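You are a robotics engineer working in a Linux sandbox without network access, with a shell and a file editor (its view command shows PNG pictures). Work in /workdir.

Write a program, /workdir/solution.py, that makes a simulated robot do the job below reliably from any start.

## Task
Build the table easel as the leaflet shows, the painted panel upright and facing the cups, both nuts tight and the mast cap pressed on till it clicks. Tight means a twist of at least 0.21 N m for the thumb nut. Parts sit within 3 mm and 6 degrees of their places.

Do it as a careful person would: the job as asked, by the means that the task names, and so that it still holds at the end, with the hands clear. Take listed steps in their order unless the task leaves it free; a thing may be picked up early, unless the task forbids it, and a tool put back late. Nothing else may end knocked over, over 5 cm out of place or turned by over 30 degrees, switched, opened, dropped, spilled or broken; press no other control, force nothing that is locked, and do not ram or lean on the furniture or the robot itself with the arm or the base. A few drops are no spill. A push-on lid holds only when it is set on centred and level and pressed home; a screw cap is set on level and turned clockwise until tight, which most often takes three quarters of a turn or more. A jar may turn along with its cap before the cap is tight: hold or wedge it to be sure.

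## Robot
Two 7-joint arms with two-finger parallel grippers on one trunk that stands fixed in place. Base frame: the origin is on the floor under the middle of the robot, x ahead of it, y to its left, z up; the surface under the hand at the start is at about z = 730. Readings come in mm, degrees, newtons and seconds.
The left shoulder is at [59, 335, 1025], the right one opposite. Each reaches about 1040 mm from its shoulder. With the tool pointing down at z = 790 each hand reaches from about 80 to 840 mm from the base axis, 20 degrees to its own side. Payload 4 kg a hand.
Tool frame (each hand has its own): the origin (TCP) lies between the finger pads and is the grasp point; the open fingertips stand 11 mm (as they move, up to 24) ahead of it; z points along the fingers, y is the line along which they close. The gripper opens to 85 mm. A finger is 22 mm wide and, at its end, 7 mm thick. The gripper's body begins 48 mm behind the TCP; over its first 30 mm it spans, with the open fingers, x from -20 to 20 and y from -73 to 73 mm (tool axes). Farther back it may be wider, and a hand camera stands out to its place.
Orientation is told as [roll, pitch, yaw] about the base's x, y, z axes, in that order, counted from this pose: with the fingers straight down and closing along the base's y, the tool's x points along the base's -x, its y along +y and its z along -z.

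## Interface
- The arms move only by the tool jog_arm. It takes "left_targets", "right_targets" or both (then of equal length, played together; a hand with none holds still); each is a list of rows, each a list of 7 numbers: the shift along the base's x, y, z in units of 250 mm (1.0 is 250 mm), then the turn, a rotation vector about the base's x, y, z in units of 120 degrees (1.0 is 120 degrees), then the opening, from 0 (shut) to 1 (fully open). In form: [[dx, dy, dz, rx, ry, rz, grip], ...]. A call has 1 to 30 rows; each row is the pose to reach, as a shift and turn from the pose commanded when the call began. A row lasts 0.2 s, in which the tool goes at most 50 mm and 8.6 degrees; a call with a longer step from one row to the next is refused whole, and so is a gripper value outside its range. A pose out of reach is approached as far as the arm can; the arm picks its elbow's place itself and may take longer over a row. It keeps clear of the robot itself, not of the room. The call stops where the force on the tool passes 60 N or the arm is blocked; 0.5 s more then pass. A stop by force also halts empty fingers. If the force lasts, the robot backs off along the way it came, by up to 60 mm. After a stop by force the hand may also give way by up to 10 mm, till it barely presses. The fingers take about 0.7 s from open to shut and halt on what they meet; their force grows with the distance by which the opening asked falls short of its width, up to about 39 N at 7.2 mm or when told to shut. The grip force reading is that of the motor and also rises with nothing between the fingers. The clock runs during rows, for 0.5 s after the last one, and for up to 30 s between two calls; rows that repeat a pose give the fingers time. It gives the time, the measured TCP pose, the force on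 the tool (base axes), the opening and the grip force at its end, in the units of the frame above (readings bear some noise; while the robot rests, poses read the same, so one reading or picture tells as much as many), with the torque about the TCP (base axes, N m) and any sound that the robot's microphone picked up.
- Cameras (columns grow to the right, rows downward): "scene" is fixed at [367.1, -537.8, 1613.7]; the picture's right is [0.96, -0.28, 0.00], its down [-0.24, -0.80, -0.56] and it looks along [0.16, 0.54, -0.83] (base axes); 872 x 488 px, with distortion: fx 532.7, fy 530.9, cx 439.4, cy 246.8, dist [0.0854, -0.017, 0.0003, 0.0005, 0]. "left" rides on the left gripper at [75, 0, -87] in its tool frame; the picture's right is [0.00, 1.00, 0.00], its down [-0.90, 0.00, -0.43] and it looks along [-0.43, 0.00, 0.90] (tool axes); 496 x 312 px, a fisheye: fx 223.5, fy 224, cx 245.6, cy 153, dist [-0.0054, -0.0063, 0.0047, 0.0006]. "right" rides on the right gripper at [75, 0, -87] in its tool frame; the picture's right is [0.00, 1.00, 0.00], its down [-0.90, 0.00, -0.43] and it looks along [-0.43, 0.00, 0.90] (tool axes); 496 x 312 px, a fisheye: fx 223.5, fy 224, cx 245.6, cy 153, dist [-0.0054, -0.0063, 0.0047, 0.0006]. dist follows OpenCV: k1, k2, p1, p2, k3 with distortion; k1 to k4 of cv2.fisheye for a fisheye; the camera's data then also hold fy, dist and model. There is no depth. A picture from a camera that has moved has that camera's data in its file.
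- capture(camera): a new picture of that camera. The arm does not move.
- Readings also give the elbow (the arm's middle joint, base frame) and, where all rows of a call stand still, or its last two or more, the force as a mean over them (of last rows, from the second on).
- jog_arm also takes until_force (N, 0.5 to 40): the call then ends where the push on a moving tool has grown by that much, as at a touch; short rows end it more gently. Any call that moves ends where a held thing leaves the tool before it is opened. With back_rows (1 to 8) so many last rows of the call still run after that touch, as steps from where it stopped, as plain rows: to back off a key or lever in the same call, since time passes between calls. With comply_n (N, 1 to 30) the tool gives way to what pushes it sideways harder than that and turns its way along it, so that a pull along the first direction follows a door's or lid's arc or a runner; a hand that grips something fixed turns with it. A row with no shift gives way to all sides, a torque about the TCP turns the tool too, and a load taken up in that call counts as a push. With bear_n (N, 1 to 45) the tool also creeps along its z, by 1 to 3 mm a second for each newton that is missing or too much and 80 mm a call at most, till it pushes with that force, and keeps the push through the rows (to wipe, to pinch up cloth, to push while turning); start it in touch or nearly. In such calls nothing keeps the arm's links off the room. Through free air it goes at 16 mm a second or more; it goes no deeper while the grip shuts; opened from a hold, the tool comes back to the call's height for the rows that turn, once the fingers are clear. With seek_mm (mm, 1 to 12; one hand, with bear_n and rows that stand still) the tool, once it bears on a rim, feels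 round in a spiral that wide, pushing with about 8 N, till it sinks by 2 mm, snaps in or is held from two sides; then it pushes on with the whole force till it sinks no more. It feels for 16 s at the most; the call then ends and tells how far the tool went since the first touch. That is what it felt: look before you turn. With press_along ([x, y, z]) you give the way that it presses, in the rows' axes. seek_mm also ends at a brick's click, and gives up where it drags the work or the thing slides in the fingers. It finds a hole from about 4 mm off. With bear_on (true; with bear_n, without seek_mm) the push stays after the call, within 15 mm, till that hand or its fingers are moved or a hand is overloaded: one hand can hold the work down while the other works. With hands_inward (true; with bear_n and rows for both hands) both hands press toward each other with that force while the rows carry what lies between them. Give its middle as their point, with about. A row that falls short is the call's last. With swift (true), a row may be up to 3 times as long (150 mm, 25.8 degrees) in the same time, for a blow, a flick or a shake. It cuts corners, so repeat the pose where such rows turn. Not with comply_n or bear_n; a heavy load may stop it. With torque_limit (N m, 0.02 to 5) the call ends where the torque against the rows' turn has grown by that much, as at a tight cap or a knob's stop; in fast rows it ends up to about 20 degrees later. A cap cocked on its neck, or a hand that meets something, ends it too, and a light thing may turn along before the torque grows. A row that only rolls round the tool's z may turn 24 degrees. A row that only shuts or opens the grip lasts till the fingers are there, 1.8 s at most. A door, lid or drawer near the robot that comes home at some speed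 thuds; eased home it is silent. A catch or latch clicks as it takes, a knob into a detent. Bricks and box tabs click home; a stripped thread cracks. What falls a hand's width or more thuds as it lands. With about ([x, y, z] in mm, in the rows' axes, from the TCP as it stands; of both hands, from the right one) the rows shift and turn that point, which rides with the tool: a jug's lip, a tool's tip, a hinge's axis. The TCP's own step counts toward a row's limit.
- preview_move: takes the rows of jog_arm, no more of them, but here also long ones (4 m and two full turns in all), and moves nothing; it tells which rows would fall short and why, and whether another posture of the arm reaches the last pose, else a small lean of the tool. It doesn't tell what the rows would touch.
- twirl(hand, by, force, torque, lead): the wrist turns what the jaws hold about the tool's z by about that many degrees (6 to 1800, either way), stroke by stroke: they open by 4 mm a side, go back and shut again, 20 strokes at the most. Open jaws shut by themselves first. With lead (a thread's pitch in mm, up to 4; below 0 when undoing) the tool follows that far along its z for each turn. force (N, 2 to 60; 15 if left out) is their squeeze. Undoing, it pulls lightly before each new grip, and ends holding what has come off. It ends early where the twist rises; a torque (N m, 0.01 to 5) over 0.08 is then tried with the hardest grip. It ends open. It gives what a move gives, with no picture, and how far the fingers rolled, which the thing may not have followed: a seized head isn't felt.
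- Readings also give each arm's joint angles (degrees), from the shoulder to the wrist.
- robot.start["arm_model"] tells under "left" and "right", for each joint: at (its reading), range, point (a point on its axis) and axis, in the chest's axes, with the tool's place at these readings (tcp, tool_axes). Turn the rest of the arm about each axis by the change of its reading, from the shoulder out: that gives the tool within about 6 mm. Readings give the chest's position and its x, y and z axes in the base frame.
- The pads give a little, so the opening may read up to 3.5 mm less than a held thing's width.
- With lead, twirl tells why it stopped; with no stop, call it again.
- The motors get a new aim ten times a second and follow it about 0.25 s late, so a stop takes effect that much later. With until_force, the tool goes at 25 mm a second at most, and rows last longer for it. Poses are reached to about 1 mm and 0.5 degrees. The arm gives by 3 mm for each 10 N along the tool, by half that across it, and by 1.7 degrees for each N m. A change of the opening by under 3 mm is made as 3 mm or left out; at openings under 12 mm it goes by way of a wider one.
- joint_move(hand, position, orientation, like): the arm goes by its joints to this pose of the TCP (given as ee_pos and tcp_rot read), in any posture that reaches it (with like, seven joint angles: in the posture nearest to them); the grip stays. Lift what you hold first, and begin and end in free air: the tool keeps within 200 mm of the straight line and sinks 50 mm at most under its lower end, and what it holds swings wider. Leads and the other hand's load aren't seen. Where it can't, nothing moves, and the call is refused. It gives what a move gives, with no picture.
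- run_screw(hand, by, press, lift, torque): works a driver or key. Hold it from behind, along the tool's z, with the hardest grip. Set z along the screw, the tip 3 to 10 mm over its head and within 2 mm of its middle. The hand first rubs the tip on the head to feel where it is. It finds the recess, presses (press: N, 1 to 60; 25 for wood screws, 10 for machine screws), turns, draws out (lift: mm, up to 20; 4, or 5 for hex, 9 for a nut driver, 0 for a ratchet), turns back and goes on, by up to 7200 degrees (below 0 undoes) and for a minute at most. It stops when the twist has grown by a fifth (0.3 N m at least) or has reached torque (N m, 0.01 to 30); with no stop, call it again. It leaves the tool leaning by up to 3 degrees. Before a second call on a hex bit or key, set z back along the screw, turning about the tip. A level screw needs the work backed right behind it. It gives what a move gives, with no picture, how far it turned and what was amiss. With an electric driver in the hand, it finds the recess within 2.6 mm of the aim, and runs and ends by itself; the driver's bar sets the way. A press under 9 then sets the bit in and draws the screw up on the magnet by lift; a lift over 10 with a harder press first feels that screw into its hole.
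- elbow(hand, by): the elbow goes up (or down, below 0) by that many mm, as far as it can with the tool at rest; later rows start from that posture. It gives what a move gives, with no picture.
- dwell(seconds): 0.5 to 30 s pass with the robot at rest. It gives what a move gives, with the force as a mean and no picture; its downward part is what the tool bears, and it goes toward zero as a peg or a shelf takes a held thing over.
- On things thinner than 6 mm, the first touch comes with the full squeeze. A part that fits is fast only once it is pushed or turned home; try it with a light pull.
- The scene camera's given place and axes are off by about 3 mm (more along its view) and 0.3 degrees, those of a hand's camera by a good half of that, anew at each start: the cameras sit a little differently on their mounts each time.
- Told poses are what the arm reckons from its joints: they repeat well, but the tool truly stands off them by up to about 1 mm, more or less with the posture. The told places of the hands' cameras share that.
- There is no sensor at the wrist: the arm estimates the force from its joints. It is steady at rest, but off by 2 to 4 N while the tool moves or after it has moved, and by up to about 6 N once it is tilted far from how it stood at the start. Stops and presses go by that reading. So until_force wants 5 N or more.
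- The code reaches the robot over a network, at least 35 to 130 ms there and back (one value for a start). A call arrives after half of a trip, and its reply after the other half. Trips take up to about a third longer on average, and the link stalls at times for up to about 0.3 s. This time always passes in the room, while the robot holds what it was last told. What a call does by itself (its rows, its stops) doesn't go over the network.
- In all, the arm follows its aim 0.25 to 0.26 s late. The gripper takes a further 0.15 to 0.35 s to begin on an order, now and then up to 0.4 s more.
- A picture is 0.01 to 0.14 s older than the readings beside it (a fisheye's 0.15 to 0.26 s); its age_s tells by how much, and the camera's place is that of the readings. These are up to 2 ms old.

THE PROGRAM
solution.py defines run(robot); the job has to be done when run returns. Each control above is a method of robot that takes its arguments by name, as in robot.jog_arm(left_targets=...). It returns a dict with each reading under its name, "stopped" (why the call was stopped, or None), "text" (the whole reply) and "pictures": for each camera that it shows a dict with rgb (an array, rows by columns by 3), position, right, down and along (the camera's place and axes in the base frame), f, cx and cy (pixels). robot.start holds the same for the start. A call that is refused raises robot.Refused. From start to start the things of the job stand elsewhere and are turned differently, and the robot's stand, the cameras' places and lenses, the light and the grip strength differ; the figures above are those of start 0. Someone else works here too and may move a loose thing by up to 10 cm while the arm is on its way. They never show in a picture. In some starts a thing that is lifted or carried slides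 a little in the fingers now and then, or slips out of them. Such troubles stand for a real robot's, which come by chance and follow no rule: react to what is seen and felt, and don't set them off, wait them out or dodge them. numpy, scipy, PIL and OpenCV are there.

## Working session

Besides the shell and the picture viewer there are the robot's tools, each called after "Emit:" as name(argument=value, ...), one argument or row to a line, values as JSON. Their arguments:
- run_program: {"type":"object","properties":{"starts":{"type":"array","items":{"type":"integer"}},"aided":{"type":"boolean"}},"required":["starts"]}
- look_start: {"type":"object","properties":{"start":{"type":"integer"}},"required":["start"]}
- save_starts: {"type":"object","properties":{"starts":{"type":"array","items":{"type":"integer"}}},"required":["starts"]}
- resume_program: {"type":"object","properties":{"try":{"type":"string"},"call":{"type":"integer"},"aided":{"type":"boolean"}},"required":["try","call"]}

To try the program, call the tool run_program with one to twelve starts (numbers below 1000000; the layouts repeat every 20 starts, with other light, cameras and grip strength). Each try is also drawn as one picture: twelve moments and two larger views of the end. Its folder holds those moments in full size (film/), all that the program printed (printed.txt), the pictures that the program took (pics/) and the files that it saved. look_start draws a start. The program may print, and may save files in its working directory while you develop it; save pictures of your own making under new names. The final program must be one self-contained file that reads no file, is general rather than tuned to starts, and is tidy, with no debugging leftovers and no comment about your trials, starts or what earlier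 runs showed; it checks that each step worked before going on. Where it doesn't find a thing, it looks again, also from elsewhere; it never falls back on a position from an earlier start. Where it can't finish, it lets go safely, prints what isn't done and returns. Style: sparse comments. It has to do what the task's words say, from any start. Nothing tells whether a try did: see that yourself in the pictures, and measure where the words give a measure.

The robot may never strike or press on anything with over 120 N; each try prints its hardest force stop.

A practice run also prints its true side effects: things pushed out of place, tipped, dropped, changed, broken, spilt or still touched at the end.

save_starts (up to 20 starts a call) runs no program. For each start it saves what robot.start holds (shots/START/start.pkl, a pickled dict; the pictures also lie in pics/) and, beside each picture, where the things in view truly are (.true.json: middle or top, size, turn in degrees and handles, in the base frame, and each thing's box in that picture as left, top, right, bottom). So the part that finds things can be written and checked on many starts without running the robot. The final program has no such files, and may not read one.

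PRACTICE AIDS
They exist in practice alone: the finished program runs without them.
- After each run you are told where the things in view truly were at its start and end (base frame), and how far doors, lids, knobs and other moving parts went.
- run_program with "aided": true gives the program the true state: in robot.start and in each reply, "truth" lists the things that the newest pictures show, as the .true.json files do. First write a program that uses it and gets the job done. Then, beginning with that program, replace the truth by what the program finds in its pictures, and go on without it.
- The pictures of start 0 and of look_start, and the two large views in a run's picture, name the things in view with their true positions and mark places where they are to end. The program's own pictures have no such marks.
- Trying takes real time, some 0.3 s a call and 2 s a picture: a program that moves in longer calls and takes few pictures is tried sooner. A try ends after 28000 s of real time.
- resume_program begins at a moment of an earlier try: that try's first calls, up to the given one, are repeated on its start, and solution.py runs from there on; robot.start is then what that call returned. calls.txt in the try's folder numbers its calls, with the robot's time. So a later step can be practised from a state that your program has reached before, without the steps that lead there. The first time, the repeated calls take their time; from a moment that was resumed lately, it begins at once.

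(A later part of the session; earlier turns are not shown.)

```bash
cd /workdir && wc -l src/*.py && cat src/e_find.py
```

```text
   107 src/a_geom.py
   188 src/b_shape.py
    71 src/c_parts.py
   268 src/d_view.py
   371 src/e_find.py
   195 src/f_arm.py
   202 src/g_plan.py
   406 src/h_rig.py
  1088 src/i_job.py
  2896 total


# ---------------------------------------------------------------- finding things

LANDMARKS = ('mat', 'base', 'block', 'leaflet')
FLAT = doubt((8., 8., .05), (.02, .02, 8.))


# How far the tops of the easel's flat parts lie over their origins.
TOPS = {'base': 0., 'ledge': 20., 'rail': 22.}


def ground(points, things, ease=10.):
    """Height of the table, the mat or the easel under the points."""
    height = np.full(points.shape[:-1], TABLE if things else MAT)
    for thing in things:
        if thing.kind == 'mat' or thing.kind in TOPS and thing.T[2, 3] > MAT + 20:
            top = thing.T[2, 3] + TOPS.get(thing.kind, 0)
            local = place(inv(thing.T), points)[..., :2] - thing.shape.middle[:2]
            inside = np.min(thing.shape.solids.half[0, :2] - np.abs(local), -1)
            share = ramp(inside, -ease, ease) if thing.kind == 'mat' else ramp(inside, 0, .1) * ((top < MAT + 40) | (points[..., 2] > top - 5))
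            height = np.maximum(height, TABLE + (top - TABLE) * share)
    return height


def spread(rows, n):
    return rows[np.unique(np.linspace(0, len(rows) - 1, n).astype(int))] if len(rows) else rows


class Chart:
    """Pictures laid onto layers at even heights over the ground or a given level, as edge directions and colours."""
    LAYER = 8.

    def __init__(self, views, xs, ys, things, cell=3., level=None):
        self.views, self.cell, self.corner = views, cell, np.array([xs[0], ys[0]])
        self.points = grid(xs, ys, cell, 0.)
        self.points[..., 2] = level or ground(self.points, things)
        self.tall, self.maps, self.hints = [t for t in things if t.middle[2] > MAT + 50], {}, []

    def sights(self, layer):
        """For each view: where the layer lies in it, and how much it counts there."""
        points = self.points + Z * layer * self.LAYER
        coarse = cv2.resize(points, None, fx=.25, fy=.25)
        for view in self.views:
            seen = view.shows(view.project(coarse))
            seen[seen] = view.clear(coarse[seen], self.tall)
            weight = cv2.blur(seen.astype(np.float32), (3, 3)) ** 3 / norm(coarse - view.T[:3, 3]) ** 3 * 1e7
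            yield view, view.project(points), cv2.resize(weight.astype(np.float32), points.shape[1::-1])

    def layer(self, layer, colour):
        if layer not in self.maps:
            total, sums = .03, dict.fromkeys([*COLOURS, 'cos', 'sin'], 0)
            for view, uv, weight in self.sights(layer):
                image = view.sample(view.image, uv)
                gx, gy = (cv2.Sobel(image, -1, *order, scale=.125) for order in ((0, 1), (1, 0)))
                xx, yy, xy = (np.einsum('ijk,ijk->ij', *pair) for pair in ((gx, gx), (gy, gy), (gx, gy)))
                share = weight / (xx + yy + 50)
                sums['cos'] += (xx - yy) * share
                sums['sin'] += 2 * xy * share
                for name, likeness in zip(COLOURS, view.likeness(COLOURS, uv)):
                    sums[name] += likeness * weight
                total += weight
            self.maps[layer] = {k: cv2.GaussianBlur(v / total, None, .8).astype(np.float16) for k, v in sums.items()}
        return self.maps[layer][colour].astype(np.float32)

    def match(self, terms, layers):
        """The weighted sum of the maps, each taken at its offset from every cell."""
        h, w = self.points.shape[:2]
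        out = np.zeros((h, w), np.float32)
        for (x, y, z), colour, weight in terms:
            key = int(round(z / self.LAYER)), colour
            if key not in layers:
                layers[key] = self.layer(*key)
            i, j = int(round(x / self.cell)), int(round(y / self.cell))
            if abs(i) < h and abs(j) < w:
                source = layers[key][max(i, 0):h + min(i, 0), max(j, 0):w + min(j, 0)]
                out[max(-i, 0):h - max(i, 0), max(-j, 0):w - max(j, 0)] += source * np.float32(weight)
        return out

    def guesses(self, kind, rest, free, count, headings=None):
        """The best places and headings for a kind that rests in the given way."""
        shape = SHAPES[kind]
        T = pose(-rest @ shape.middle * [1, 1, 0] - Z * (shape.hull @ rest[2]).min(), rest)
        if kind == 'mat':
            T = np.eye(4)
        if kind == 'washer' and self.points[..., 2].min() < MAT + 5:
            T = shifted(T, Z * 4)
        eye = place(inv(T), [-1500, 0, 2000] if kind in ('panel', 'leaflet') else Z * 3000)
        points, across, rims, _ = shape.outline(eye)
        edges = np.stack([place(T, points), unit(across @ rest.T * [1, 1, 0])], 1)
        faces = shape.faces[(np.sum(shape.faces[:, 1] * unit(eye - shape.faces[:, 0]), 1) > .3), 0]
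        inside, colour = place(T, faces[~shape.hides(eye, faces)]), shape.colour
        outside = edges[rims, 0] + edges[rims, 1] * 5
        outside = outside[~shape.hides(eye, place(inv(T), outside * [1, 1, 0]))]
        if kind == 'panel':
            inside, colour = place(T, WHEEL[WHEEL[:, 1] > WHEEL[:, 2] - .5] * 41 + [-2, 0, 75]), 'paint'
        edges, inside, outside = (spread(a[a.reshape(len(a), -1)[:, 2] < 85], n) for a, n in ((edges, 44), (inside, 20), (outside, 20)))
        if headings is None:
            alike = 1 if kind in ROUND and abs(rest[2, 2]) > .99 else RESTS[kind][2]
            headings = np.arange(0, alike, np.clip(np.degrees(2.5 * self.cell / shape.radius), 2, 30))
        best, heading, layers = np.full(free.shape, -9.), np.zeros(free.shape), {}
        for a in headings:
            R = rot(Z * a)
            terms = [(p, colour, .5 / len(inside)) for p in inside @ R.T]
            terms += [(p, colour, -.3 / len(outside)) for p in outside @ R.T]
            for p, (x, y, _) in edges @ R.T:
                terms += [(p, 'cos', (x * x - y * y) / len(edges)), (p, 'sin', 2 * x * y / len(edges))]
            worth = self.match(terms, layers)
            heading[worth > best] = a
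            best = np.maximum(best, worth)
        best[~free] = -9
        found = []
        for _ in range(count):
            at = np.unravel_index(best.argmax(), best.shape)
            if best[at] < .12 or found and best[at] < .5 * found[0][0]:
                break
            found.append((best[at], Thing(kind, pose(self.points[at], rot(Z * heading[at])) @ T)))
            best[norm(self.points - self.points[at]) < max(12, .15 * shape.radius)] = -9
        return found


def best_views(thing, views, others, count):
    def worth(view):
        points = place(thing.T, spread(thing.shape.hull, 24))
        seen = view.shows(view.project(points))
        seen[seen] = view.clear(points[seen], [t for t in others if t is not thing])
        return np.sum(seen / norm(points - view.T[:3, 3]))
    return [v for v in sorted(views, key=worth, reverse=True)[:count] if worth(v) > 0]


def support(thing, views, others):
    """The length of a thing's edges that the pictures bear out, and the length that they should show."""
    sums = np.zeros(2)
    for view in views:
        points, across, rims, _ = thing.outline(view, others)
        if len(points):
            found, strength, scale = view.edges(place(thing.T, points), across @ thing.T[:3, :3].T, 2.5)
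            weight = np.minimum(scale * thing.shape.step, 4) * np.where(rims, 1, .6)
            sums += [weight @ (ramp(strength, 2, 7) * np.exp(-(found / (.7 + .25 * scale)) ** 2)), weight.sum()]
    return sums


def tint(thing, views, others):
    """The share of a thing's visible surface that has its colour."""
    shape, sums = thing.shape, np.array([.2, .5])
    for view in views:
        eye = place(inv(thing.T), view.T[:3, 3])
        faces = shape.faces[np.sum(shape.faces[:, 1] * unit(eye - shape.faces[:, 0]), 1) > .3, 0]
        # The panel's edges are bare wood.
        faces = place(thing.T, faces[~shape.hides(eye, faces) & ((thing.kind != 'panel') | (faces[:, 0] < -1.9))])
        faces = faces[view.shows(view.project(faces)) & view.clear(faces, [t for t in others if t is not thing])]
        if len(faces):
            weight = (300 / norm(thing.middle - view.T[:3, 3])) ** 2
            sums += [view.likeness([shape.colour], view.project(faces))[0].sum() * weight, len(faces) * weight]
    return sums[0] / sums[1]


def merit(thing, views, others):
    """Near 0.8 for a thing that is plainly there, under 0.4 for one that is not."""
    shown, due = support(thing, views, others)
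    return shown / (due + 20) * ramp(tint(thing, views, others), .05, .35)


def update(thing, views, others, near, far, prior=None, riders=(), jumps=(), credible=lambda T: True):
    """Fits a thing near its expected pose, unless the pictures clearly show that it has moved. Tells whether it has."""
    group, prior = (thing, *riders), thing.T if prior is None else prior
    links, about = [inv(thing.T) @ t.T for t in group], thing.shape.middle

    def settle(T):
        for part, link in zip(group, links):
            part.T = squared(T @ link)

    def fit(start, reaches, trust):
        # A thing that looks a little too small seems to lie farther off, which is no real shift.
        depth = np.r_[.02 * (place(prior, about) - views[-1].T[:3, 3]), 0, 0, 0]
        lenient = np.linalg.inv(np.linalg.inv(trust) + np.outer(depth, depth))
        settle(start)
        refine(thing, views, others, reaches, lenient, prior, riders)
        shown, due = sum(support(part, views, others) for part in group)
        miss = np.linalg.solve(trust, lenient @ offset(thing.T, prior, about))
        return shown - .3 * due - miss @ far @ miss, due, miss @ near @ miss, nudged(prior, miss, place(prior, about))

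    worth, due, surprise, T = fit(thing.T, (4, 3, 2, 1.5), near)
    better, _, _, moved = max((fit(start, (8, 6, 4, 3, 2, 1.5), far) for start in (T, *jumps)), key=lambda f: f[0])
    changed = due > 40 and (better > worth + .08 * due + 6 or surprise > 14 and better > worth - 3) and credible(moved)
    if changed: log('   moved', thing.kind, round(worth), round(better), round(due), round(surprise), offset(moved, prior, thing.shape.middle).round(1))  # dev
    settle(moved if changed else T)
    return changed


def resemblance(kind, old, was, view, T):
    """The share of the edges of a thing in an old picture that a new one shows alike, given its poses in both."""
    points, across, _, _ = Thing(kind, was).outline(old)
    if not len(points):
        return 0.
    (a, first, _), (b, second, _) = (v.edges(place(P, points), across @ P[:3, :3].T, 2.5) for v, P in ((old, was), (view, T)))
    weight = ramp(first, 3, 8)
    return weight @ (ramp(second, 2, 5) * np.exp(-((a - b) / .7) ** 2)) / (weight.sum() + 3)


def overlap(thing, others):
    """The share of a thing that lies inside others, under the table or behind the leaflet, whose drawings look like the parts."""
    points = place(thing.T, thing.shape.faces[:, 0] - thing.shape.faces[:, 1] * 1.5)
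    inside = points[:, 2] < TABLE - 1
    for other in others:
        if other is not thing and norm(other.middle - thing.middle) < other.shape.radius + thing.shape.radius:
            local = place(inv(other.T), points)
            if other.kind == 'leaflet':
                local[:, 0] = np.minimum(local[:, 0], 0)
            inside |= other.shape.holds(local)
    return inside.mean()


def upended(thing):
    """The pose of a round part that fills much the same place the other way round."""
    return turned(thing.T, thing.T[:3, 0] * 180, place(thing.T, Z * {'nut': 9, 'cap': 8, 'cup': 17}[thing.kind]))


def openness(cup, views):
    """How surely the pictures show a cup's mouth where it is believed to be: below zero for the other end.

    Going outward, the mouth gets lighter at the inside of its rim, the bottom only at its very edge.
    """
    total, radii = 0., np.arange(9, 24, .5)
    for view in views:
        eye = place(inv(cup.T), view.T[:3, 3])
        end = Z * 34 * (eye[2] > 17)
        points = place(cup.T, end + circle(96)[:, None] * radii[:, None])
        uv = view.project(points)
        seen = (view.shows(uv[::4, 20]) & view.clear(points[::4, 18], ())).reshape(2, -1).all(0)
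        light = np.log(view.sample(view.image, uv)[..., 0].reshape(24, 4, -1).mean(1) + 150)
        steps = light[:, 3:] - light[:, :-3]
        peaks = (steps[:, :-1] > .04) & (steps[:, :-1] >= steps[:, 1:])
        widths = np.where(peaks.any(1), radii[peaks.argmax(1)] + .75, 20).reshape(2, -1).sum(0)[seen]
        if len(widths) > 4:
            facing = unit(eye - end)[2]
            total += np.sign(facing) * ramp(abs(facing), .42, .72) * np.clip((33.7 - np.median(widths)) / 1.5, -1, 1)
    return total


def hollowness(cap, views):
    """Like openness, for the cap's hole: a spot darker than all round it, unless the light falls straight in."""
    total, radii = 0., np.arange(.5, 7)
    rays = grid((-8, 9), (-8, 9), 1, 0.).reshape(-1, 1, 3) + (circle(12)[:, None] * radii[:, None]).reshape(-1, 3)
    for view in views:
        toward = view.T[:3, 3] - cap.middle
        if norm(toward) < 240 and view.clear(cap.middle[None], ()).all():
            uv = view.project(cap.middle + rays @ swing(Z, toward).T)
            light = np.log(view.sample(view.image, uv)[..., 0] + 10).reshape(len(rays), 12, -1)
            darkness, facing = (light - np.minimum.accumulate(light, 2)).max(2).min(1).max(), -unit(toward) @ cap.T[:3, 2]
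            total += np.sign(facing) * ramp(abs(facing), .35, .7) * np.clip((darkness - .5) / .4, -.5, 1)
    return total


def variants(thing, fallen):
    """Poses that a first fit may have been taken for."""
    x, y, z = thing.T[:3, :3].T
    turns = {'ledge': [y * 15, y * -15, Z * 180], 'rail': [y * a for a in (20, -20, 90, -90, 180) if fallen or (rot(y * a) @ z)[2] > -.4],
             'clamp': [x * 20, x * -20, y * 15, y * -15, Z * 180]}.get(thing.kind, [])
    if thing.kind in ('upright', 'mast', 'peg'):
        turns = [Z * 180] + [z * 90] * fallen
    if thing.kind in ('nut', 'cap', 'cup'):
        axes = [Z, -Z, -z] + [n * np.sin(a) + Z * np.cos(a) for a, k in ((.5, 6), (1, 9), (1.57, 12), (2.2, 6)) for n in circle(k)]
        turns = [rotvec(swing(z, axis)) for axis in axes if fallen or axis[2] > -.3]
    return [Thing(thing.kind, turned(thing.T, turn, thing.middle)) for turn in turns]


def trust_in(thing):
    if thing.kind == 'washer':
        return doubt(5., 2.)
    return FLAT if thing.kind in LANDMARKS else doubt(5., 15.)


def levelled(thing, things, fallen=False):
    """The thing lying flat on the ground, if it all but does."""
    R, hull = thing.T[:3, :3], place(thing.T, thing.shape.hull)
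    inward = unit((thing.middle - hull) * [1, 1, 0]) * (9 if thing.kind == 'washer' else 1.5)
    floor = ground(hull + inward, [t for t in things if t is not thing], .1)
    k = np.abs(R[2]).argmax()
    up = R[:, k] * np.sign(R[2, k])
    if thing.kind in ROUND and k != 2:
        # Without its cradle a peg rests on its tip.
        up = unit(unit(Z - R[:, 2] * R[2, 2]) - R[:, 2] * .14 * (thing.kind == 'peg' and (fallen or thing.fallen)))
    if angle(up, Z) > 18 or thing.kind == 'panel' or np.ptp(floor) > 1 and thing.kind != 'ledge':
        return None
    flat = Thing(thing.kind, turned(thing.T, rotvec(swing(up, Z)), thing.middle))
    sunk = floor.max() - place(flat.T, thing.shape.hull)[:, 2].min()
    flat.T = shifted(flat.T, Z * (sunk + 8 * (thing.kind == 'washer' and sunk < -4 and floor.max() < MAT + 5)))
    return flat if -3 < flat.middle[2] - thing.middle[2] < (3 if thing.kind == 'washer' else 6) else None


def polish(thing, views, things, fallen=False):
    """Tries other ways in which a thing may lie, and keeps the one that explains the most."""
    others = [t for t in things if t is not thing]
    views = best_views(thing, views, others, 5)

    def worth(fit):
        shown, due = support(fit, views, others)
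        return (shown - .4 * due) * (1 - 3 * overlap(fit, others)) + (80 * min(hollowness(fit, views), 0) if fit.kind == 'cap' else 0)

    fits = variants(thing, fallen)
    for fit in fits:
        refine(fit, views, others, (4, 3, 2), doubt(3., 12.))
    fits = [Thing(thing.kind, thing.T)] + sorted(fits, key=worth)[-4:]
    for fit in fits:
        refine(fit, views, others, (3, 2.5, 2, 1.5, 1.5), trust_in(fit))
    best = max(fits, key=worth)
    if thing.kind in ('nut', 'cap') and (fallen or best.T[2, 2] < .3):
        twins = [Thing(thing.kind, upended(best) @ pose(Z * d)) for d in (-4.5, 0, 4.5)]
        for twin in twins:
            refine(twin, views, others, (3, 2, 1.5), trust_in(twin))
        best = max(best, *twins, key=worth)
    if thing.kind == 'cup' and openness(best, views) + .25 * best.T[:3, 2] @ thing.T[:3, 2] < 0:
        best.T = upended(best)
    flat = levelled(best, others, fallen)
    if flat:
        refine(flat, views, others, (3, 2, 1.5), FLAT)
    thing.T = flat.T if flat and (worth(flat) > .8 * worth(best) or gap(flat.T, best.T)[1] < 3) else best.T


def landmark(chart, kind, things, headings=None):
    """The mat, the easel's base or the leaflet, or None."""
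    free = chart.points[..., 2] < TABLE + 6 if kind == 'leaflet' else chart.points[..., 2] > 0
    for likely, thing in chart.guesses(kind, RESTS[kind][0][0], free, 1, headings):
        log(kind, round(likely, 2), thing.middle)  # dev
        if likely > (.45 if kind == 'leaflet' else .58):
            refine(thing, best_views(thing, chart.views, things, 6), things, (7, 6, 5, 4, 3, 2, 1.5), FLAT)
            return thing


def search(chart, kind, count, things, fallen=False, rests=None):
    """Up to `count` more things of a kind that the chart's pictures show. Doubtful ones are left as hints on the chart."""
    free = chart.points[..., 2] < ground(chart.points, things) + 15
    standing = Solids.join(t.shape.solids.moved(t.T) for t in things if t.kind not in ('mat', 'base'))
    for i in range(len(standing)):
        free &= standing[i:i + 1].distance(chart.points.reshape(-1, 3) + Z * 7).reshape(free.shape) > 2
    rests = rests or RESTS[kind][0] + RESTS[kind][1] * fallen
    guesses = [g for rest in rests for g in chart.guesses(kind, rest, free, count + 3)]
    guesses = sorted(guesses, key=lambda g: -g[0])[:count * len(rests) + 3]
    fits = []
    for likely, thing in guesses:
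        views = best_views(thing, chart.views, things, 5)
        refine(thing, views, things, (6, 5, 4, 3, 2, 1.5), trust_in(thing))
        fits.append((likely + merit(thing, views, things) - overlap(thing, things), likely, thing))
    tried = []
    for rank, likely, thing in sorted(fits, key=lambda f: -f[0]):
        if rank < .65 or len(tried) > count + 1 or sum(worth > .65 for worth, _, _ in tried) >= count:
            break
        if all(norm(thing.middle - t.middle) > 6 or worth < .5 for worth, _, t in tried):
            polish(thing, chart.views, things, fallen)
            tried.append((merit(thing, best_views(thing, chart.views, things, 5), things) - overlap(thing, things), likely, thing))
    found = []
    for worth, likely, thing in sorted(tried, key=lambda f: -f[0] - .5 * f[1]):
        if len(found) < count and overlap(thing, found) < .05:
            if worth > .4 and worth + likely > 1:
                found.append(thing)
            elif worth + likely > .75 and all(norm(thing.middle - hint) > 30 for hint in chart.hints):
                chart.hints.append(thing.middle)
    log(kind, *[(round(w, 2), round(k, 2), *t.middle.astype(int).tolist(), int(angle(t.T[:3, 2], Z)), t in found) for w, k, t in tried])  # dev
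    return found


def rummage(views, kind, xs, ys, things):
    """Like search, for a fallen thing that leans on something or has landed on the easel."""
    found, props = [], []
    for rest in RESTS[kind][0] + RESTS[kind][1]:
        size = np.ptp(SHAPES[kind].hull @ rest.T, axis=0)[:2]
        props += [rot((Y, X)[size.argmax()] * np.degrees(rise / size.max())) @ rest for rise in (-50, -28, 28, 50) if size.max() > 40]
    for level in [MAT] + [t.T[2, 3] + TOPS[t.kind] for t in things if t.kind in TOPS and t.T[2, 3] > MAT + 20]:
        found += search(Chart(views, xs, ys, things, level=level), kind, 1, things, True, props * bool(level == MAT))
    return sorted(found, key=lambda thing: merit(thing, best_views(thing, views, things, 5), things))[-1:]
```

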